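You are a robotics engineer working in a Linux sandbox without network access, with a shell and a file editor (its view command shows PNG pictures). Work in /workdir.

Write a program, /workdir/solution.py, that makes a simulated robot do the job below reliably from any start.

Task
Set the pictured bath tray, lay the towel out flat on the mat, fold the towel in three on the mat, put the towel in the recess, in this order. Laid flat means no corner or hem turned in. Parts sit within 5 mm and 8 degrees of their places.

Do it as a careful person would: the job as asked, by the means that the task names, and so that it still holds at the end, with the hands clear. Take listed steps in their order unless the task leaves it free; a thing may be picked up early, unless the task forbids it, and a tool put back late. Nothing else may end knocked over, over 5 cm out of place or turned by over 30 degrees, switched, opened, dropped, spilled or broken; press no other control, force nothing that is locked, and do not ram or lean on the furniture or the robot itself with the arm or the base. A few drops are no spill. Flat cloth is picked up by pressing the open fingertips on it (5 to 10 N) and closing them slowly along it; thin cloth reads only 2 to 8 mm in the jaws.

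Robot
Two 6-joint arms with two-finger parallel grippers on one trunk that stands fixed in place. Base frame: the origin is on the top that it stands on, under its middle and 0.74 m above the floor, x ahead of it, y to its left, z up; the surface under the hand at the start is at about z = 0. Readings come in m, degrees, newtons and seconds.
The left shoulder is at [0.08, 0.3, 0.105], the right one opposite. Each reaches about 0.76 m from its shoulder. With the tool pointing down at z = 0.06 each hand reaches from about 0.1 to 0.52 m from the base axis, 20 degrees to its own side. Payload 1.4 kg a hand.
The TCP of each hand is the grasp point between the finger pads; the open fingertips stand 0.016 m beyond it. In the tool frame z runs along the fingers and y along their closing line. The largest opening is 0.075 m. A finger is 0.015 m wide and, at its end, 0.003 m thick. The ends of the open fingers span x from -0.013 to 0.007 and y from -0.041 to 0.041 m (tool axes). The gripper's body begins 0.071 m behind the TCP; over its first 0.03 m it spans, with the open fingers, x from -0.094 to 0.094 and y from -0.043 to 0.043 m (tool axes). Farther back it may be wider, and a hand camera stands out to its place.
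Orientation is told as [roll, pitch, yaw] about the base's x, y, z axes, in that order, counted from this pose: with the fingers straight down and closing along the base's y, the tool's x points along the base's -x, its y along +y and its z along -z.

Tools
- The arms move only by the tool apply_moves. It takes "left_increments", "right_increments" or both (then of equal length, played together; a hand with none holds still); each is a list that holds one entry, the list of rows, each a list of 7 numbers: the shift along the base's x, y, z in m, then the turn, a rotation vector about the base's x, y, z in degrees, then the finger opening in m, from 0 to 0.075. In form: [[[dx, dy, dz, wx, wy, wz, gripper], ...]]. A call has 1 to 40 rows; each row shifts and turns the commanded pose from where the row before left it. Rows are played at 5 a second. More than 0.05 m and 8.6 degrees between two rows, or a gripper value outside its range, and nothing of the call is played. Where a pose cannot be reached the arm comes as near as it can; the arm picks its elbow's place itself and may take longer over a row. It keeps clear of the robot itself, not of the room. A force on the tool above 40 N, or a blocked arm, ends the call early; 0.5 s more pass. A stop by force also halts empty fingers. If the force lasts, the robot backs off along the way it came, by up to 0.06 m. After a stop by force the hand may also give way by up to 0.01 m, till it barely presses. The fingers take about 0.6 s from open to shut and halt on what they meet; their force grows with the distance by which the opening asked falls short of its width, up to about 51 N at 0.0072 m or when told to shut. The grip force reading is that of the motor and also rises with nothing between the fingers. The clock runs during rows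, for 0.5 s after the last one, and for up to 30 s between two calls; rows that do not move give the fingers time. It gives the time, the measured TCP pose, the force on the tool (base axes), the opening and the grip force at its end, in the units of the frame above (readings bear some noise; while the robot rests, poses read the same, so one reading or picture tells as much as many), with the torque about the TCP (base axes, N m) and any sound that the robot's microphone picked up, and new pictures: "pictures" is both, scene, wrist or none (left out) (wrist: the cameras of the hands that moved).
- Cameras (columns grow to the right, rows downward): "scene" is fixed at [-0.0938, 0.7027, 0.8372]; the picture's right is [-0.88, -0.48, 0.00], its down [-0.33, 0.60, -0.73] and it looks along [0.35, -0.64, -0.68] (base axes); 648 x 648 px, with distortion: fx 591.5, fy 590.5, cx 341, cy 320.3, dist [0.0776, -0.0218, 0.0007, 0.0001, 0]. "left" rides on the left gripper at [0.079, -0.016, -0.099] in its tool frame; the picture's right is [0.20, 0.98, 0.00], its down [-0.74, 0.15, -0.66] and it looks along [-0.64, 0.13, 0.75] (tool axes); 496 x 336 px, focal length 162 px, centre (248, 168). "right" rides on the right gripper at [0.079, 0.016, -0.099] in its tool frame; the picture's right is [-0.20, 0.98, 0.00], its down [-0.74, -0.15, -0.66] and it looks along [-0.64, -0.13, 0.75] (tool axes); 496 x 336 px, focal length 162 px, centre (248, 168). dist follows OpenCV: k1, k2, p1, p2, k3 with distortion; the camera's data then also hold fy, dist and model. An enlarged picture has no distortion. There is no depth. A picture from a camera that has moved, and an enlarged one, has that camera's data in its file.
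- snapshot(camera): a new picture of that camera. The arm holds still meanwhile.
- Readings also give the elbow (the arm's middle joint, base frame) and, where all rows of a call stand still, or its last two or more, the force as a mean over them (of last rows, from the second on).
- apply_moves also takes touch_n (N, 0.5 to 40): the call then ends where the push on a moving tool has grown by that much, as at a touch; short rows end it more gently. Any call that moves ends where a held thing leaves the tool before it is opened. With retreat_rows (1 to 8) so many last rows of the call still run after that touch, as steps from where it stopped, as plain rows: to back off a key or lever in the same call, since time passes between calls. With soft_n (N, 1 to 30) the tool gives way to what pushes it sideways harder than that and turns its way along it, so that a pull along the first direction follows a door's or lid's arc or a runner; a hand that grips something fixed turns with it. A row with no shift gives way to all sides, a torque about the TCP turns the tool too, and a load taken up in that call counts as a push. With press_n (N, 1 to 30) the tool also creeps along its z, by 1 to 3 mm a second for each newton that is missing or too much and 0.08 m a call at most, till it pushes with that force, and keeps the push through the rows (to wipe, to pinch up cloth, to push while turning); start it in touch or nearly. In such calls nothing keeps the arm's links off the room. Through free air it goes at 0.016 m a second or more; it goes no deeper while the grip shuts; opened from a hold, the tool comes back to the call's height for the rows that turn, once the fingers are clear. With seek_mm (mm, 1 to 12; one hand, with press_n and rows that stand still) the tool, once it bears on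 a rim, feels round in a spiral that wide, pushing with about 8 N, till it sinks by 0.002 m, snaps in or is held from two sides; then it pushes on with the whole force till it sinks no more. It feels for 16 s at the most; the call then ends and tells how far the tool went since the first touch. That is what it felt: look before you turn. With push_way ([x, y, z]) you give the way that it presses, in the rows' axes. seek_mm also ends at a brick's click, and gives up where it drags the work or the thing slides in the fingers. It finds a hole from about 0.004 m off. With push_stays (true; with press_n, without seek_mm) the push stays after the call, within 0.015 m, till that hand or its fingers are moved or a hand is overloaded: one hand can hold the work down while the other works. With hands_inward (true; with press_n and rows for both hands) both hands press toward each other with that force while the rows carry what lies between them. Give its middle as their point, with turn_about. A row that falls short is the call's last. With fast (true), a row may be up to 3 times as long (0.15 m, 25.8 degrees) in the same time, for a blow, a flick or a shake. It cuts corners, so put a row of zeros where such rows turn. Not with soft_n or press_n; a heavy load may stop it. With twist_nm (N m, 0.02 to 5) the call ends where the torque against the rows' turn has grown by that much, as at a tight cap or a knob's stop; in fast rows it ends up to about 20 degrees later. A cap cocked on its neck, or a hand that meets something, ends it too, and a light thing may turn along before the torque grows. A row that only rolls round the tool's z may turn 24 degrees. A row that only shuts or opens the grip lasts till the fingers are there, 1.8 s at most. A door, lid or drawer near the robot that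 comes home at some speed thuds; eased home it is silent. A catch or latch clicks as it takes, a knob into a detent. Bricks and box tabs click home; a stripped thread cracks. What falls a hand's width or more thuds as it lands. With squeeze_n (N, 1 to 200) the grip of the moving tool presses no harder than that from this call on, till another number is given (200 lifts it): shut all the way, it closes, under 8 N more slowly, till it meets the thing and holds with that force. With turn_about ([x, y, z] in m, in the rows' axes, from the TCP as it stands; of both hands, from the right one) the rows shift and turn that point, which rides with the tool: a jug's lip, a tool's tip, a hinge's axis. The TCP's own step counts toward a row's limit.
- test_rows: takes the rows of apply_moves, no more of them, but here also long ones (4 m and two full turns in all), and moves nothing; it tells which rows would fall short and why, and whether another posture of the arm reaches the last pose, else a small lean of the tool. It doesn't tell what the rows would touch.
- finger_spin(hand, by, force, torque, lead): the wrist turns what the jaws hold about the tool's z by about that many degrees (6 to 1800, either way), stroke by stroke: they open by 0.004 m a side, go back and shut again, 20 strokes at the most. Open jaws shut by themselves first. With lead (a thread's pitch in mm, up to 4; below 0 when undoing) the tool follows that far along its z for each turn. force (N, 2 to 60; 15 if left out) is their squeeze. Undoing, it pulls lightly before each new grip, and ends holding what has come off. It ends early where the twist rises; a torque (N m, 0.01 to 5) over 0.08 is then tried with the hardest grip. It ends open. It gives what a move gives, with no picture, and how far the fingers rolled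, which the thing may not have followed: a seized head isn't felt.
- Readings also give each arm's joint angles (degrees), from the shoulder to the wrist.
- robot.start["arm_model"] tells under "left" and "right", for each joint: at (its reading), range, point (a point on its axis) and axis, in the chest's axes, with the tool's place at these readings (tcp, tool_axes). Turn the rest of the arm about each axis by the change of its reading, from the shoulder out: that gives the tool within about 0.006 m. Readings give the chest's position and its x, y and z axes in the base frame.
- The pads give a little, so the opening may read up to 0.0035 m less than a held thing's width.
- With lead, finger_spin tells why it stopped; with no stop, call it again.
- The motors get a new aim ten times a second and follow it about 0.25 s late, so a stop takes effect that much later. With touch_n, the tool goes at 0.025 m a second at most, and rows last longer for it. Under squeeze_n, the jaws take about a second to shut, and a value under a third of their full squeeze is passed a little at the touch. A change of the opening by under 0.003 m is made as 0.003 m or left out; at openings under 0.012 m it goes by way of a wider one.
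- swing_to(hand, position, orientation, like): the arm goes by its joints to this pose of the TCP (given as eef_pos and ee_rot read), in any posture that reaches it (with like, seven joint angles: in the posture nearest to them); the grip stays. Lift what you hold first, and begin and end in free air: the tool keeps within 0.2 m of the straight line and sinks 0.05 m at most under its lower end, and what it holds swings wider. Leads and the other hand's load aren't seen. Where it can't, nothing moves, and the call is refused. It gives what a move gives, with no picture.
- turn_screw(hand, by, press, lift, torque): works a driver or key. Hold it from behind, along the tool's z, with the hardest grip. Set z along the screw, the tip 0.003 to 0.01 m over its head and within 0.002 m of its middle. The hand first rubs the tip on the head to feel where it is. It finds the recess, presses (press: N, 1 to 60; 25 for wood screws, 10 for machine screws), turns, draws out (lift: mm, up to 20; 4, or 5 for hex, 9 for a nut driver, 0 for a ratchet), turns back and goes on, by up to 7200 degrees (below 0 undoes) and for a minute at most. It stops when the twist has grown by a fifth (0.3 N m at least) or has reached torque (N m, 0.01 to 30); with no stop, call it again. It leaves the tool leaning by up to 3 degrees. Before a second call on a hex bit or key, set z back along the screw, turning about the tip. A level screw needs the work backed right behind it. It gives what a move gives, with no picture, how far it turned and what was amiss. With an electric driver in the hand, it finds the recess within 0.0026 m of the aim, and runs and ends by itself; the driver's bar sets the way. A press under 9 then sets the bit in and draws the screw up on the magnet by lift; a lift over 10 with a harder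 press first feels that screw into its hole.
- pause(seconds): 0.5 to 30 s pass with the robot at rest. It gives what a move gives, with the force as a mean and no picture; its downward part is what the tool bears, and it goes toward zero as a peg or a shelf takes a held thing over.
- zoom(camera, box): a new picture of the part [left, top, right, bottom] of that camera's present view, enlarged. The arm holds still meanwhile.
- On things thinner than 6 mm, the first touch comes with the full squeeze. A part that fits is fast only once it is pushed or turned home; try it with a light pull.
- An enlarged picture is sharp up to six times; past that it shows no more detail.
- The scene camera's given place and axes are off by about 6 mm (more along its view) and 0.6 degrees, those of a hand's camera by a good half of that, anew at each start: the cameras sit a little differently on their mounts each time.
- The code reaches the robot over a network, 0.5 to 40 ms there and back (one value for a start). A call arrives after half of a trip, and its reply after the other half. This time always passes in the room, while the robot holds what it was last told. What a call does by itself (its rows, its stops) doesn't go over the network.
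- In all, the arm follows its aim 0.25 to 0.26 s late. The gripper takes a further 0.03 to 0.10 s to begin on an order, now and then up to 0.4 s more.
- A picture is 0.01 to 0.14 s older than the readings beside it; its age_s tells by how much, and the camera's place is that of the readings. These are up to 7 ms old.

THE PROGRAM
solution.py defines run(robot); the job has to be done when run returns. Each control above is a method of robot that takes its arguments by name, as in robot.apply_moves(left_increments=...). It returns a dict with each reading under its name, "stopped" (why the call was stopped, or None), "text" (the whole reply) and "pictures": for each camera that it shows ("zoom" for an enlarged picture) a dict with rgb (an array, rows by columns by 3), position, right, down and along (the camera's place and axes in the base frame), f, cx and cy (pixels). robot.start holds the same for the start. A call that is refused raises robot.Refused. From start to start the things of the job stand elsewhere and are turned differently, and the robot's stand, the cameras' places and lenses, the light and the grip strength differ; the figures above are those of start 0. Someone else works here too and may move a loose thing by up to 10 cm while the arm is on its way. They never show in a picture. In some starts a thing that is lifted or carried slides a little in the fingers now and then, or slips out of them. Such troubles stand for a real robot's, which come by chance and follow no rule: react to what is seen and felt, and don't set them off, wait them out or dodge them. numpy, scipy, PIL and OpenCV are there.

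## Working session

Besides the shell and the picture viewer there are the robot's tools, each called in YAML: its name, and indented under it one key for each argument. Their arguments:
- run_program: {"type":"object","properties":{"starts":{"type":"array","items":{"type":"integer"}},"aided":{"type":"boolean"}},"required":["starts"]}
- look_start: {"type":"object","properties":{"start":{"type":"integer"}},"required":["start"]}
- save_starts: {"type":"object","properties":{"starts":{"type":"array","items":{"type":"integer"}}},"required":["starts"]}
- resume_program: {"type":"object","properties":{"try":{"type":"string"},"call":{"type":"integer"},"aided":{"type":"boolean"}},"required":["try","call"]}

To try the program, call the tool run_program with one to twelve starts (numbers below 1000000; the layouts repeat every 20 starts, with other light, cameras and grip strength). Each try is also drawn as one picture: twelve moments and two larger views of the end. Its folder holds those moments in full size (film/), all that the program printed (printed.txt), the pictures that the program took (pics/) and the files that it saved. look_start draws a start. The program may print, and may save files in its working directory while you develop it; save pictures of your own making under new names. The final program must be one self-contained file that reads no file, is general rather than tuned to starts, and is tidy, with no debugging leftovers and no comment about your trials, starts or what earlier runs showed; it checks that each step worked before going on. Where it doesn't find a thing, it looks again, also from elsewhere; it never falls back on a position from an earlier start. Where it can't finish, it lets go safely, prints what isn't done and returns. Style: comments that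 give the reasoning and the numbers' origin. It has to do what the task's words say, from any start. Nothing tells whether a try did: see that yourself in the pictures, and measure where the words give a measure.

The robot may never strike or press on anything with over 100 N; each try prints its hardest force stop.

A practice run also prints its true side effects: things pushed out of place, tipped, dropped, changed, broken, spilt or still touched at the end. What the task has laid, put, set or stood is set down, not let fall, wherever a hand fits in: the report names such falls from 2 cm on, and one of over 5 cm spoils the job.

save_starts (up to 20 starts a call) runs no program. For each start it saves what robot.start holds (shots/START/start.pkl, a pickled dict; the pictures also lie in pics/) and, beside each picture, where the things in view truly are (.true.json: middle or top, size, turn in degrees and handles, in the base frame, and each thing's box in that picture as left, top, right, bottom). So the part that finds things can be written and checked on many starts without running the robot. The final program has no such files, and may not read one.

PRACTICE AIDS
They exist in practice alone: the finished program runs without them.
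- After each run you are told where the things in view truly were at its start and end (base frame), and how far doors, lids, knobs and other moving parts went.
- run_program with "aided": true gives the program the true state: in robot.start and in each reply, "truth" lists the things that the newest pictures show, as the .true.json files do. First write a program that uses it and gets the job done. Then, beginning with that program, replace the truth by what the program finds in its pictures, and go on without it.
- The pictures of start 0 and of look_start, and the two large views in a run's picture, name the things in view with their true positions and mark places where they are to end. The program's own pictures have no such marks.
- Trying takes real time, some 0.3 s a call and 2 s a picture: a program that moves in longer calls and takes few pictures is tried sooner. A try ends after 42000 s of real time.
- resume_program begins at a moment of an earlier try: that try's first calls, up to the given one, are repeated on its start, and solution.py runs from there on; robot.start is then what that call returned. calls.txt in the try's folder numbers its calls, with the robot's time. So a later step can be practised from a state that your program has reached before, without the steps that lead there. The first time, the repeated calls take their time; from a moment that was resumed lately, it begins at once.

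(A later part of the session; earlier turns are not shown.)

```bash
cd /workdir; wc -l src/*.py; cat src/a_geometry.py
```

```text
   328 src/a_geometry.py
   516 src/b_vision.py
   407 src/c_motion.py
   292 src/d_things.py
   419 src/e_tray.py
   723 src/f_towel.py
    54 src/g_main.py
  2739 total
import collections
import contextlib
import copy
import functools
import itertools
import math
import re

import cv2
import numpy as np
from scipy import ndimage
from scipy.optimize import differential_evolution
from scipy.spatial.distance import cdist
from scipy.spatial.transform import Rotation

# Lengths are in metres and angles in radians unless a name or comment says degrees.
# A pose is a 4x4 matrix in the base frame.
DEG = math.pi / 180
UP = np.array([0.0, 0.0, 1.0])
FULL_OPEN = 0.075
AJAR = 0.014  # nearly shut fingers hide least from the camera; below 0.012 they move slowly
TIP = 0.016  # the fingertips stand this far beyond the TCP


class Trouble(Exception):
    """A step could not be done; the text says which."""


def excused():
    """For steps of a recovery, which has to go on whether or not they work."""
    return contextlib.suppress(Trouble)


# ---------------------------------------------------------------- geometry

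def rot(vector):
    return cv2.Rodrigues(np.asarray(vector, float))[0]


def rotvec(matrix):
    return Rotation.from_matrix(matrix).as_rotvec()


def pose(place, axes=None):
    result = np.eye(4)
    result[:3, 3] = place
    if axes is not None:
        result[:3, :3] = axes
    return result


def flat_pose(x, y, yaw, z=0.0):
    return pose([x, y, z], rot(yaw * UP))


def apply(frame, points):
    return np.asarray(points, float) @ frame[:3, :3].T + frame[:3, 3]


def inverse(frame):
    return pose(-frame[:3, :3].T @ frame[:3, 3], frame[:3, :3].T)


def nudged(frame, step):
    """The pose shifted by step[:3] and turned about its own origin by step[3:] (base axes)."""
    return pose(frame[:3, 3] + step[:3], rot(step[3:]) @ frame[:3, :3])


def shifted(frame, shift):
    return pose(frame[:3, 3] + shift, frame[:3, :3])


def between(start, end, share):
    turn = rotvec(end[:3, :3] @ start[:3, :3].T)
    return nudged(start, share * np.r_[end[:3, 3] - start[:3, 3], turn])


def norm(vector):
    return float(np.linalg.norm(vector))


def unit(vector):
    return np.asarray(vector, float) / max(norm(vector), 1e-12)


def heading(vector):
    return math.atan2(vector[1], vector[0])


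def level(angle):
    return np.array([math.cos(angle), math.sin(angle), 0.0])


def wrap(angle, period=2 * math.pi):
    return (angle + period / 2) % period - period / 2


def tool_axes(yaw, tilt=0.0, toward=None):
    """Fingers down, turned by yaw, then leant by tilt so that they point toward a heading."""
    toward = yaw if toward is None else toward
    return rot(tilt * level(toward - 90 * DEG)) @ rot(yaw * UP) @ np.diag([-1.0, 1.0, -1.0])


def box_corners(xs, ys, zs):
    return np.array(list(itertools.product(xs, ys, zs)), float)


def solid_distance(gaps):
    """Signed distance to a solid from the gaps to its pairs of faces (last axis)."""
    return np.linalg.norm(np.maximum(gaps, 0), axis=-1) + np.minimum(gaps.max(axis=-1), 0)


def hand_solids(width):
    """Convex parts of the hand in the tool frame: two wedge fingers and the body.

    Tip and body sizes are from the robot's description, the wedges from its pictures."""
    wedge = np.vstack([box_corners((-0.008, 0.007), (0, 0.003), (TIP,)),
                       box_corners((-0.085, 0.007), (0, 0.022), (-0.062, -0.075))])
    fingers = [(wedge + [0, width / 2, 0]) * [1, side, 1] for side in (-1, 1)]
    return fingers + [box_corners((-0.09, -0.003), (-0.043, 0.043), (-0.064, -0.1))]


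# Points about 1 cm apart on these solids: on a finger whose inner face is y = 0, and on the body.
FINGER_SKIN = np.array([(x, y, TIP - 0.078 * share) for share in np.linspace(0, 1, 9)
                        for x in np.linspace(-0.008 - 0.077 * share, 0.007, 2 + round(7 * share))
                        for y in (0, 0.003 + 0.019 * share)])
BODY_SKIN = box_corners(np.linspace(-0.09, -0.003, 7), np.linspace(-0.043, 0.043, 7), (-0.064, -0.095))


def as_balls(points):
    return np.column_stack([points, np.zeros(len(points))])


def ball_gaps(balls, others):
    return cdist(balls[:, :3], others[:, :3]) - others[:, 3] - balls[:, 3:]


# ---------------------------------------------------------------- the arm

class Arm:
    """One arm: base yaw, three pitches, wrist yaw and roll.

    Joint vectors are motor angles. `error` holds what the calibration has learnt of how the
    real arm differs from them, so `hand` and `solve` deal in true poses."""

    # With these motor angles the upper arm stands upright and the tool points along +x.
    STRAIGHT = np.radians([0, 0, 90, 0, 90, 0])
    AXES = np.array([[0, 0, 1], [0, 1, 0], [0, 1, 0], [0, 1, 0], [0, 0, 1], [1, 0, 0]], float)
    # One sigma of the unknowns: joint zeros (the description's 2 to 6 degrees), sag per N m
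    # of four joints, the camera's seat (shift, turn) and the arm's foot (shift, lean).
    ERROR_SIGMA = np.r_[[2.5 * DEG] * 6, np.radians([0.3, 0.3, 1.0, 1.0]),
                        [0.0035] * 3, [0.4 * DEG] * 3, [0.0015] * 3, [0.2 * DEG] * 2]

    def __init__(self, name, start):
        self.name = name
        model = start["arm_model"][name]
        self.used = [i for i, axis in enumerate(model["axis"]) if any(axis)]
        self.limits = np.radians(model["range"])[self.used]
        frame, points, axes = pose(start["chest position"]), [], []
        for i, angle in zip(self.used, self.STRAIGHT):
            axis, point = unit(model["axis"][i]), np.array(model["point"][i])
            points.append(apply(frame, point))
            axes.append(frame[:3, :3] @ axis)
            turn = rot(axis * (angle - model["at"][i] * DEG))
            frame = frame @ pose(point - turn @ point, turn)
        self.signs = np.sign(np.sum(np.array(axes) * self.AXES, axis=1))
        points[4] = points[5] = np.array([points[4][0], points[0][1], points[5][2]])  # where both axes cross
        self.foot = points[0]
        self.base = np.array([[*self.foot[:2], z, 0.052] for z in (0.03, 0.1)])  # as balls
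        self.plate = np.array([[self.foot[0], self.foot[1] + y, 0.025, 0.053] for y in (-0.075, 0.075)])
        self.links = np.diff(points + [apply(frame, model["tcp"])], axis=0) * [1, 0, 1]
        self.error = np.zeros(len(self.ERROR_SIGMA))
        self.margin = 0.0  # extra room from the robot's own parts, once its guard has stopped the arm
        # Friction stops each joint about this far short of its command.
        self.lag = np.radians([0.28, 0.68, 0.83, 0.5, 0.38, 0.6])
        self.read(start)
        self.command = self.q.copy()
        self.grip = min(self.width, FULL_OPEN)
        self.mount = inverse(self.chain(self.q)[0]) @ camera_pose(start["pictures"][name])

    def read(self, reply):
        axes = Rotation.from_euler("xyz", reply[self.name + "_ee_rot"], degrees=True).as_matrix()
        self.read_pose(pose(reply[self.name + "_eef_pos"], axes @ tool_axes(0)),
                       np.radians(reply[self.name + "_joint angles"])[self.used])
        self.width = reply[self.name + "_gripper_width"]

    def read_pose(self, tool, rough):
        """Poses are read ten times finer than the joints, so the angles are taken from them."""
        fine = self.unchain(tool)
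        self.q = fine if fine is not None and np.abs(fine - rough).max() < 2 * DEG else rough

    def chain(self, q):
        """Tool pose, joint points and joint axes of a perfect arm."""
        axes, place, points, hinges = np.eye(3), self.foot, [], []
        for axis, link, sign, angle in zip(self.AXES, self.links, self.signs, q - self.STRAIGHT):
            points.append(place)
            hinges.append(sign * axes @ axis)
            axes = axes @ rot(axis * sign * angle)
            place = place + axes @ link
        tool = axes @ np.array([[0, 0, 1.0], [0, 1, 0], [-1, 0, 0]])
        return pose(place, tool), np.array(points), np.array(hinges)

    def unchain(self, tool):
        """The inverse of `chain` with the elbow up, or None."""
        wrist = apply(tool, [self.links[5][2], 0, -self.links[5][0]]) - self.foot
        swing = heading(wrist)
        along, across, up = rot(-swing * UP) @ tool[:3, 2]
        pitch, yaw = math.atan2(-up, along), math.asin(np.clip(across, -1, 1))
        r = math.hypot(*wrist[:2]) - self.links[0][0] - self.links[3][0] * math.cos(pitch)
        z = wrist[2] - self.links[0][2] + self.links[3][0] * math.sin(pitch)
        upper, fore = norm(self.links[1]), norm(self.links[2])
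        cosine = (r * r + z * z - upper * upper - fore * fore) / (2 * upper * fore)
        if abs(cosine) > 1:
            return None
        bend = math.acos(cosine)
        shoulder = math.atan2(r, z) - math.atan2(fore * math.sin(bend), upper + fore * cosine)
        elbow = bend - math.atan2(self.links[2][0], self.links[2][2])
        closing = (rot(swing * UP) @ rot([0, pitch, 0]) @ rot(yaw * UP)).T @ tool[:3, 1]
        angles = [swing, shoulder, elbow, wrap(pitch - shoulder - elbow), yaw,
                  math.atan2(closing[2], closing[1])]
        return self.STRAIGHT + self.signs * angles

    def load(self, q):
        """Rough gravity torque (N m) on the three pitches and the wrist yaw; sag grows with it."""
        _, shoulder, elbow, wrist, yaw, _ = (q - self.STRAIGHT) * self.signs
        pitch = shoulder + elbow + wrist
        hand = 1.5 * math.cos(pitch) * math.cos(yaw)
        fore = hand + 5.0 * math.cos(shoulder + elbow - 0.24)
        return np.array([fore + 8.3 * math.sin(shoulder), fore, hand,
                         -self.signs[4] * math.sin(pitch) * math.sin(yaw)])

    def slip(self, q):
        """True joint angles less the motors' angles."""
        return self.error[:6] + np.r_[0, self.error[6:10] * self.load(q), 0]

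    def stand(self):
        """Shift and lean of the whole arm about its foot."""
        lean = rot(np.r_[self.error[19:21], 0])
        return pose(self.foot + self.error[16:19] - lean @ self.foot, lean)

    def hand(self, q=None):
        q = self.q if q is None else q
        return self.stand() @ self.chain(q + self.slip(q))[0]

    def camera(self, q=None):
        return self.hand(q) @ nudged(self.mount, self.error[10:16])

    def camera_slopes(self, q):
        """How the camera shifts and turns with each entry of `error`."""
        tool, points, hinges = self.chain(q + self.slip(q))
        eye = apply(tool, self.mount[:3, 3])
        joints = np.vstack([np.cross(hinges, eye - points).T, hinges.T])
        lean = np.vstack([np.cross(np.eye(3)[:2], eye - self.foot).T, np.eye(3)[:, :2]])
        return np.hstack([joints, joints[:, 1:5] * self.load(q), np.kron(np.eye(2), tool[:3, :3]),
                          np.eye(6)[:, :3], lean])

    def solve(self, tool, margin=2.5 * DEG):
        """Motor angles that put the real hand at this pose, or None."""
        true = self.unchain(inverse(self.stand()) @ tool)
        if true is None:
            return None
        q = true - self.slip(true - self.slip(true))
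        # A nearly straight elbow (14 degrees) makes the joints race, so it counts as a limit.
        inside = (q > self.limits[:, 0] + margin).all() and (q < self.limits[:, 1] - margin).all()
        return q if inside and q[2] > 28 * DEG else None

    def bearing(self, place):
        return heading(np.asarray(place[:2]) - self.foot[:2])

    def links_as_balls(self, q):
        """Balls (x, y, z, radius) round the camera with its stalk, the motors and the links."""
        tool, joints, hinges = self.chain(q + self.slip(q))
        eye = self.mount[:3, 3]
        local = [[*(eye + [0.003, 0, -0.004]), 0.019], [*(eye * [0.65, 1, 1.08]), 0.012],
                 [*(eye * [0.3, 1, 1.08]), 0.012], [-0.044, 0, -0.125, 0.04]]
        balls = [[*apply(tool, ball[:3]), ball[3]] for ball in local]
        balls += [[*joints[4], 0.04], [*(joints[4] + 0.06 * self.signs[4] * hinges[4]), 0.037]]
        for a, b in zip(joints[1:3], joints[2:4]):
            balls += [[*(a + share * (b - a)), 0.048] for share in (0.25, 0.5, 0.75, 1)]
        return np.array(balls)

    def own_gap(self, q):
        """How far the hand is from being stopped at its own foot or upper arm.

        The robot's guard keeps 20 mm from the balls round the foot, and 3 mm from those of the arm."""
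        links = self.links_as_balls(q)
        hand = np.vstack([as_balls(apply(self.hand(q), np.vstack([BODY_SKIN, FINGER_SKIN]))), links[:6]])
        to_foot = ball_gaps(hand, np.vstack([self.base, self.plate])).min()
        return min(to_foot - 0.02, ball_gaps(hand, links[6:10]).min() - 0.003) - self.margin

    def bulk(self, q):
        """The whole arm as a few balls."""
        hand = apply(self.hand(q), [[-0.005, 0, -0.01], [-0.045, 0, -0.075]])
        return np.vstack([np.column_stack([hand, [0.045, 0.068]]), self.links_as_balls(q)])

    def aims(self, path):
        """Commands for a path of postures: each joint is sent past its aim by its friction's lag."""
        place, commands = self.q, [self.command]
        for q in path:
            moves = abs(q - place) > 0.06 * DEG
            commands.append(np.where(moves, q + self.lag * np.sign(q - place), commands[-1]))
            place = np.where(moves, q, place)
        return commands

    def anchor(self, before, commands):
        """Infer the standing command from where the joints came to rest, as it cannot be read.

        A joint that was last sent one way lags on that side; without known commands (after
        a stop or a press) its own movement tells the side."""
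        if commands is None:
            side = np.where(abs(self.q - before) > 0.15 * DEG, np.sign(self.q - before), 0)
        else:
            side = np.zeros(6)
            for step in np.diff(commands, axis=0):
                side = np.where(step != 0, np.sign(step), side)
        self.command = self.q + np.where(side != 0, side * self.lag, np.clip(self.command - before, -self.lag, self.lag))

    def rows(self, commands, grips):
        tools = [self.chain(q)[0] for q in commands]
        return [[*(b[:3, 3] - a[:3, 3]), *(rotvec(b[:3, :3] @ a[:3, :3].T) / DEG), grip]
                for a, b, grip in zip(tools, tools[1:], grips)]


def camera_pose(picture):
    u, _, v = np.linalg.svd(np.array([picture["right"], picture["down"], picture["along"]]).T)
    return pose(picture["position"], u @ v)
```

```bash
cd /workdir; cat src/c_motion.py
```

```text
# ---------------------------------------------------------------- keeping clear

class Room:
    """What the arms must keep clear of."""

    def __init__(self, survey):
        self.survey = survey
        self.things = {}  # the tray's parts by name, as far as they have been found
        self.strangers = np.zeros((0, 4))  # balls round whatever else stands about

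    def clearance(self, balls, but=()):
        """The least gap between the balls and the room, leaving out the things named."""
        points, tray = balls[:, :3], self.survey.tray
        local = apply(inverse(tray), points)
        # The scene camera's post rises between the arms.
        gaps = [card_clearance(points, tray), WALL_X - local[:, 0],
                np.hypot(np.maximum(points[:, 0] - 0.05, 0), points[:, 1]) - 0.05]
        if "table" not in but:
            gaps.append(points[:, 2])
        if "tray" not in but:
            gaps.append(solid_distance(abs(local) - np.r_[TRAY_HALF, TRAY_TOP]))
        least = (np.min(gaps, axis=0) - balls[:, 3]).min()
        low = balls[points[:, 2] - balls[:, 3] < 0.14]
        if len(low):
            reach = low[:, :3].min(axis=0) - 0.11, low[:, :3].max(axis=0) + 0.11
            for name, thing in self.things.items():
                if name not in but and (thing.middle > reach[0]).all() and (thing.middle < reach[1]).all():
                    least = min(least, (thing.distance(low[:, :3]) - low[:, 3]).min())
            strangers = self.strangers[((self.strangers[:, :3] > reach[0]) & (self.strangers[:, :3] < reach[1])).all(axis=1)]
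            if len(strangers):
                least = min(least, ball_gaps(low, strangers).min())
        return float(least)

    def note_strangers(self, views, spots):
        """Put balls round whatever else stands on these spots: what looks colourful from every side.

        White caps and labels pass for table, so such a thing counts as tall as a bottle
        unless two pictures show bare table through the air above it."""
        tray = self.survey.tray
        known = [thing.corners() for thing in self.things.values()]
        known += [apply(tray, box_corners(*np.outer(TRAY_HALF, (-1, 1)), (0, TRAY_TOP))), apply(tray, CARD)]
        local = apply(inverse(tray), spots)
        free = (inside_rectangle(spots, self.survey.places[:3], TRAY_HALF) < -0.01) & (local[:, 1] < 0)
        spots = spots[free & (card_clearance(spots, tray) > 0.03)]
        points = spots + np.multiply.outer([0.01, 0.055], UP)[:, None]
        witnesses, plain = 0, 0
        for view in (view.without(known) for view in views):
            pixels = view.project(points)
            behind = apply(inverse(tray), view.on_plane(pixels, 0.0))
            shown = view.shows(pixels) & (view.depth(points) > 0.03) & (behind[..., 0] < WALL_X - 0.02)
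            colourful = cv2.dilate(view.looks(like_clutter) * (view.hidden < 0.1), np.ones((5, 5)))
            witnesses, plain = witnesses + shown, plain + (shown & (view.sample(pixels, colourful) < 0.3))
        # What was noted earlier stays only where these pictures don't show the place.
        seen = witnesses[0] >= 2
        stale = cdist(self.strangers[:, :2], spots[seen, :2]).min(axis=1, initial=1) < 0.005
        taken = seen & (plain[0] == 0)
        for thing in self.things.values():
            taken &= thing.distance(points[0]) > 0.012
            stale |= thing.distance(self.strangers[:, :3] * [1, 1, 0]) < 0.012
        self.strangers = self.strangers[~stale]
        for chosen, heights in ((taken, [0.008]), (taken & (plain[1] < 2), [0.03, 0.055, 0.078])):
            cells, counts = np.unique(np.round(spots[chosen, :2] / 0.012), axis=0, return_counts=True)
            balls = [[*(0.012 * cell), height, 0.013] for cell in cells[counts > 2] for height in heights]
            self.strangers = np.vstack([self.strangers, *balls])

    def follow_tray(self, before):
        """What stands on the tray goes with it."""
        change = self.survey.tray @ inverse(before)
        for thing in self.things.values():
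            if (abs(apply(inverse(before), thing.middle)[:2]) < TRAY_HALF).all():
                thing.frame = change @ thing.frame


# ---------------------------------------------------------------- moving and looking

def paced(curves, step=0.035, turn=5.5 * DEG):
    """Paths of equal length along curves {arm: share -> posture}, easing in and out.

    The default steps leave room under a row's limits (0.05 m, 8.6 degrees) for the joints' lag."""
    def posture(curve, share):
        q = curve(share)
        if q is None:
            raise Trouble("a pose on the way is out of reach")
        return q

    shares, costs = np.linspace(0, 1, 13), np.full(12, 1e-6)
    for arm, curve in curves.items():
        tools = [arm.chain(posture(curve, share))[0] for share in shares]
        costs = np.maximum(costs, [max(norm(b[:3, 3] - a[:3, 3]) / step, norm(rotvec(b[:3, :3] @ a[:3, :3].T)) / turn)
                                   for a, b in zip(tools, tools[1:])])
    count = math.ceil(costs.sum() + (1.5 if costs.sum() > 0.3 else 0))
    rows = np.arange(count) + 0.5
    speeds = np.minimum(1, np.minimum(rows / 1.2, (count - rows) / 1.8))
    shares = np.interp(np.cumsum(speeds) / speeds.sum(), np.r_[0, np.cumsum(costs)] / costs.sum(), shares)
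    return {arm: [posture(curve, share) for share in shares] for arm, curve in curves.items()}


def straight(arm, goal, start=None):
    """The curve that takes the hand along a straight line."""
    start = arm.hand() if start is None else start
    return lambda share: arm.solve(between(start, goal, share), margin=0.0)


def tips_at(place, axes):
    """The pose with the middle of the fingertips at this place."""
    return pose(place - TIP * axes[:, 2], axes)


def tips_of(tool):
    return apply(tool, [0, 0, TIP])


def bearing_edge(tilt):
    """The point of the fingertips (tool frame) that bears on a level top; a lean brings their edge down."""
    return np.array([0.006 * np.clip(tilt / (14 * DEG), -1, 1), 0, TIP])


def leaning(arm, tool):
    """The posture for a pose, with the fingers leant about their tips as little as reach needs:
    outward when far or high, inward when close to the arm's foot."""
    tips = tips_of(tool)

    def leant(angle):
        q = arm.solve(tips_at(tips, rot(angle * level(arm.bearing(tips) - 90 * DEG)) @ tool[:3, :3]), 4.5 * DEG)
        return q if q is not None and arm.own_gap(q) > 0 else None

    angles = np.radians(sorted(range(-48, 84, 6), key=abs))
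    enough = next((angle for angle in angles if leant(angle) is not None), None)
    if enough is None:
        return None
    for step in np.sign(enough) * np.radians([3, 1.5, 0.75, 0.4, 0.2]) if enough else ():
        if leant(enough - step) is not None:
            enough -= step
    return leant(enough)


def through(arm, poses):
    """The curve on which the fingertips go straight from each pose to the next."""
    def posture(share):
        k = min(int(share * (len(poses) - 1)), len(poses) - 2)
        part, (a, b) = share * (len(poses) - 1) - k, poses[k:k + 2]
        return leaning(arm, tips_at(tips_of(a) + part * (tips_of(b) - tips_of(a)), between(a, b, part)[:3, :3]))
    return posture


def by_joints(start, goal):
    return lambda share: start + share * (goal - start)


class Rig:
    """Both arms with their cameras, and what is known of the room."""

    def __init__(self, robot):
        self.robot = robot
        self.arms = self.left, self.right = [Arm(name, robot.start) for name in ("left", "right")]
        self.survey = self.room = None
        self.casts = {arm: [] for arm in self.arms}
        self.lookouts = {arm: self.list_lookouts(arm) for arm in self.arms}

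    def other(self, arm):
        return self.left if arm is self.right else self.right

    def call(self, control, **arguments):
        try:
            return getattr(self.robot, control)(**arguments)
        except self.robot.Refused as refusal:
            raise Trouble(f"the robot refused {control}: {refusal}") from refusal

    def play(self, paths, grips=None, rest=0, **options):
        """Run paths {arm: postures}, with openings {arm: one a row}; returns why it stopped, or None."""
        grips = {arm: list((grips or {}).get(arm, [arm.grip])) for arm in paths}
        count = max(len(rows) for rows in [*paths.values(), *grips.values()]) + rest
        commands = {arm: arm.aims(path) for arm, path in paths.items()}
        for arm in paths:
            commands[arm] += commands[arm][-1:] * (count + 1 - len(commands[arm]))
            grips[arm] += grips[arm][-1:] * (count - len(grips[arm]))
        row = 0
        while row < count:  # halve the rows that reversing joints have made too long
            steps = np.array([arm.rows(commands[arm][row:row + 2], [0])[0] for arm in paths])
            if max(np.linalg.norm(steps[:, :3], axis=1) / 0.049) < 1 > max(np.linalg.norm(steps[:, 3:6], axis=1) / 8.4):
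                row += 1
                continue
            for arm in paths:
                commands[arm].insert(row + 1, (commands[arm][row] + commands[arm][row + 1]) / 2)
                grips[arm].insert(row, grips[arm][row])
            count += 1
        for first in range(0, count, 40):
            rows = {arm: arm.rows(commands[arm][first:first + 41], grips[arm][first:first + 40]) for arm in paths}
            before = {arm: arm.q for arm in paths}
            reply = self.call("apply_moves", **options,
                              **{arm.name + "_increments": [np.array(rows[arm]).tolist()] for arm in paths})
            for arm in self.arms:
                arm.read(reply)
            # The guard against self-collision cuts rows short without stopping the call.
            short = any(float(way) > 0.003 for way in re.findall(r"short by ([\d.]+) m", reply["text"]))
            stopped = reply["stopped"] or ("cut short by the robot's guard" if short else None)
            for arm in paths:
                arm.grip = rows[arm][-1][6]
                arm.margin = min(arm.margin + 0.005 * short, 0.015)
                arm.anchor(before[arm], None if stopped or "press_n" in options else commands[arm][first:first + 41])
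            if stopped:
                return stopped
        return None

    def move(self, paths, grips=None, rest=0, **options):
        """As `play`, for moves that nothing should stop."""
        stopped = self.play(paths, grips, rest, **options)
        if stopped:
            raise Trouble(f"a move was {stopped}")

    def set_grip(self, widths, rest=0, **options):
        self.move({arm: [] for arm in widths}, {arm: [width] for arm, width in widths.items()}, rest, **options)

    def slide(self, goals, step=0.035, rest=0):
        """Take the hands {arm: pose} there along straight lines."""
        self.move(paced({arm: straight(arm, goal) for arm, goal in goals.items()}, step), rest=rest)

    def sweep(self, keys, step=0.03, grips=None, **options):
        """Take the fingertips through poses {arm: [pose, ...]}, leaning the hands as reach needs."""
        self.move(paced({arm: through(arm, [arm.hand(), *poses]) for arm, poses in keys.items()}, step), grips, **options)

    def settle(self, goals, within=0.001):
        """Work off what friction has left of the way to the poses."""
        for _ in range(3):
            off = {arm: arm.solve(goal, margin=0.0) for arm, goal in goals.items()
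                   if norm(arm.hand()[:3, 3] - goal[:3, 3]) > within}
            off = {arm: by_joints(arm.q, q) for arm, q in off.items() if q is not None}
            if off:
                self.move(paced(off), rest=1)

    def gap(self, arm, q, width=None, load=(), beside=None, near=()):
        """The arm's clearance in a posture, also from its own foot and the other arm.

        `load` are points that ride with the tool, `beside` is the other arm's posture, and
        `near` names what fingers and load are meant to come close to."""
        tool, other, links = arm.hand(q), self.other(arm), arm.links_as_balls(q)
        finger = FINGER_SKIN + [0, (arm.width if width is None else width) / 2, 0]
        fingers = as_balls(apply(tool, np.vstack([finger, finger * [1, -1, 1], *load])))
        body = np.vstack([as_balls(apply(tool, BODY_SKIN)), links])
        to_other = ball_gaps(np.vstack([fingers, body]), other.bulk(other.q if beside is None else beside)).min()
        # The guard keeps the arms up to 20 mm farther apart than these balls do.
        return min(self.room.clearance(fingers, near), self.room.clearance(body), arm.own_gap(q),
                   to_other - 0.022 - arm.margin)

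    def route(self, arm, goal, **options):
        """Postures to pass on the way to a goal, and the least clearance on that way."""
        def raised(q, lift, angle):  # leaning the upper arm back raises the hand and draws it in
            return leaning(arm, shifted(arm.hand(q), lift * UP)) if lift else q - [0, angle * DEG, 0, 0, 0, 0]

        # Near its ends a way cannot be clearer than the ends themselves.
        ends = [self.gap(arm, q, **options) for q in (arm.q, goal)]
        best = (-math.inf, None)
        for lift, up, down in ((0, 0, 0), (0, 0, 12), (0, 12, 0), (0, 15, 15), (0.06, 1, 1), (0, 30, 30),
                               (0.12, 1, 1), (0, 45, 45)):
            vias = [raised(q, lift, angle) for q, angle in ((arm.q, up), (goal, down)) if angle]
            stops = [arm.q, *(q for q in vias if q is not None), goal]
            way = [a + share * (b - a) for a, b in zip(stops, stops[1:])
                   for share in np.linspace(0, 1, 2 + int(abs(b - a).max() / (4 * DEG)))]
            least = min(self.gap(arm, q, **options) for q in way)
            if least > best[0]:
                best = (least, stops)
            if least > min(0.025, min(ends) - 0.003):
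                break
        return best[1], best[0] - min(0.0, *ends)

    def travel(self, arm, goal, grip=None, rest=0, **options):
        """Go to a posture through free air."""
        stops, least = self.route(arm, goal, width=max(arm.width, grip or 0), **options)
        if least < -0.003:
            raise Trouble(f"the {arm.name} arm has no clear way")
        path = [q for a, b in zip(stops, stops[1:]) for q in paced({arm: by_joints(a, b)})[arm]]
        # The fingers wait till the hand has left whatever it stood over.
        self.move({arm: path}, None if grip is None else {arm: [arm.grip] * (len(path) // 2) + [grip] * 3}, rest)

    def travel_together(self, goals, grip=None):
        """Take one or both arms to postures {arm: goal}, at once where that way is clear."""
        if len(goals) == 2:
            paths = paced({arm: by_joints(arm.q, goal) for arm, goal in goals.items()})
            if all(self.gap(arm, q, FULL_OPEN, beside=beside) > 0.015
                   for arm in goals for q, beside in zip(paths[arm], paths[self.other(arm)])):
                return self.move(paths, None if grip is None else {arm: [grip] for arm in goals})
        for arm in sorted(goals, key=lambda arm: -self.route(arm, goals[arm])[1]):
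            self.travel(arm, goals[arm], grip)

    def view(self, arm, picture):
        """A hand camera's picture, with both arms masked out."""
        view = View(picture, arm.camera(), self.casts[arm])
        for solid in hand_solids(arm.width):
            view.hide(apply(arm.hand(), solid))
        other = self.other(arm)
        view.hide_balls(np.vstack([other.bulk(other.q), arm.links_as_balls(arm.q)[6:], other.base, arm.base]))
        return view

    def look(self, arm, covers=()):
        """A picture from where the hand is; if it shows tray or mat, it also feeds the calibration.

        `covers` are convex solids that may hide these, besides the room's things and the towel."""
        picture = self.call("snapshot", camera=arm.name)["pictures"][arm.name]
        arm.read_pose(camera_pose(picture) @ inverse(arm.mount), arm.q)  # the arm may have crept on
        view = self.view(arm, picture)
        if self.survey:
            clear = view.without([*covers, *(thing.corners() for thing in self.room.things.values())])
            clear.hidden[cv2.dilate(view.looks(like_towel), np.ones((5, 5))) > 0.5] = 1
            before = self.survey.tray
            view.frame, view.fitted = self.survey.locate(clear, arm, arm.q)
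            self.room.follow_tray(before)
        return view

    def look_closer(self, arm, view, points):
        """An enlargement of the part of the last picture that holds these points."""
        pixels = view.project(points)
        low, high = pixels.min(axis=0), pixels.max(axis=0)
        size = view.size * np.clip(((high - low) / view.size).max(), 1 / 5, 1)
        corner = np.clip((low + high - size) / 2, 0, view.size - size)
        reply = self.call("zoom", camera=arm.name, box=[int(edge) for edge in (*corner, *(corner + size))])
        return self.view(arm, reply["pictures"]["zoom"]).at(view.frame)

    @staticmethod
    def list_lookouts(arm):
        """Postures with the hand above everything on the table, and their cameras' poses."""
        grid = itertools.product([0], (-25, -10, 5, 20, 35, 50), (40, 58, 76, 94, 112), (30, 55, 80),
                                 (40, 65, 90, 115, 140), (-110, -75, -40, 0, 40, 75, 110))
        postures = np.radians(list(grid))
        tools = np.array([arm.chain(q)[0] for q in postures])
        cameras = tools @ arm.mount
        keep = (np.minimum(tools[:, 2, 3], cameras[:, 2, 3]) > 0.145) & (cameras[:, 2, 2] < -0.3)
        return postures[keep], cameras[keep]

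    def lookout(self, arm, points, distance, elevation, earlier=()):
        """The posture that best shows the points: from about this distance and elevation,
        from other sides than the earlier views, and without a long way to go."""
        postures, cameras = self.lookouts[arm]
        blank = View({"rgb": np.zeros((336, 496, 3)), "f": 162, "cx": 248, "cy": 168}, arm.mount)
        for solid in hand_solids(AJAR):
            blank.hide(solid, 0.008)
        blank = blank.at(np.eye(4))
        options, scores = [], []
        for swing in arm.bearing(points.mean(axis=0)) + np.radians(np.arange(-60, 61, 15)):
            frames = pose(arm.foot, rot(swing * UP)) @ pose(-arm.foot) @ cameras
            sights = points - frames[:, None, :3, 3]
            ranges = np.linalg.norm(sights, axis=2)
            pixels = blank.project(sights @ frames[:, :3, :3])
            shown = blank.shows(pixels) * above(np.minimum(pixels, blank.size - pixels).min(axis=2), 14, 8)
            worth = shown * np.exp(-((np.arcsin(-sights[..., 2] / ranges) - elevation) / (35 * DEG)) ** 2
                                   - (np.log(ranges / distance) / 0.8) ** 2)
            novelty = 1.0
            for view in earlier:
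                old = (points - view.eye) / np.linalg.norm(points - view.eye, axis=1, keepdims=True)
                parallax = np.linalg.norm(sights / ranges[..., None] - old, axis=2)
                novelty = np.where(view.shows(view.project(points)), 0.6 * np.minimum(novelty, parallax / 0.6 + 0.05), novelty)
            options.append(postures + [arm.signs[0] * swing, 0, 0, 0, 0, 0])
            scores.append((worth * novelty).mean(axis=1) * shown.mean(axis=1)
                          * np.exp(-0.12 * abs(options[-1] - arm.q).max(axis=1)))
        options, scores, other = np.vstack(options), np.concatenate(scores), self.other(arm)
        best = (0.0, None)
        for k in np.argsort(-scores)[:400]:
            if scores[k] <= best[0]:
                break
            if self.gap(arm, options[k], FULL_OPEN) > 0.035:
                rays = points + np.linspace(0.1, 1, 12)[:, None, None] * (arm.camera(options[k])[:3, 3] - points)
                blocked = (card_clearance(rays, self.survey.tray) < 0).any(axis=0)
                arms = np.vstack([other.bulk(other.q), arm.links_as_balls(options[k])[6:]])
                blocked |= (ball_gaps(as_balls(rays.reshape(-1, 3)), arms) < 0.005).reshape(12, len(points), -1).any(axis=(0, 2))
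                best = max(best, (scores[k] * (1 - blocked.mean()) ** 3, k), key=lambda entry: entry[0])
        if best[1] is None:
            raise Trouble(f"the {arm.name} arm has no place to look from")
        return options[best[1]]

    def look_at(self, arm, points, distance, elevation, earlier=()):
        self.travel(arm, self.lookout(arm, points, distance, elevation, earlier), AJAR, rest=1)
        return self.look(arm)


# The cameras look down from 0.47 m in these postures (degrees), with the hands above the card.
OVERVIEW = {"left": (12, -10, 76, 80, 65, 110), "right": (45, -10, 76, 80, 115, -110)}


def find_workplace(rig):
    """Find tray and mat, and calibrate both arms against them."""
    rig.move(paced({arm: by_joints(arm.q, arm.q - np.radians([0, 25, 0, 0, 0, 0])) for arm in rig.arms}))
    views = []
    for outward_turn in (0, 30, 60):
        goals = {arm: np.radians(OVERVIEW[arm.name]) - [outward_turn * DEG, 0, 0, 0, 0, 0] for arm in rig.arms}
        rig.move(paced({arm: by_joints(arm.q, q) for arm, q in goals.items()}), rest=1)
        scene = rig.call("snapshot", camera="scene")["pictures"]["scene"]
        views += [View(scene, camera_pose(scene))] + [rig.look(arm) for arm in rig.arms]
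        tray = find_rectangle(views, like_wood, TRAY_HALF, TRAY_TOP)
        mat = find_rectangle(views, like_mat, np.full(2, MAT_HALF), 0.0)
        if tray is None or mat is None:
            continue
        survey = Survey(rig.arms, tray, mat)
        if any([survey.locate(view.at(arm.camera()), arm, arm.q)[1] for arm, view in zip(rig.arms, views[-2:])]):
            rig.survey, rig.room = survey, Room(survey)
            return
    raise Trouble("tray and mat were not found")


def calibrate(rig, arm, points):
    """Look at points on tray or mat from three sides in working postures."""
    views = []
    for _ in range(6):
        views.append(rig.look_at(arm, points, 0.22, 55 * DEG, views))
        if sum(view.fitted for view in views) == 3:
            return
    raise Trouble(f"the {arm.name} camera does not recognise tray or mat")
```

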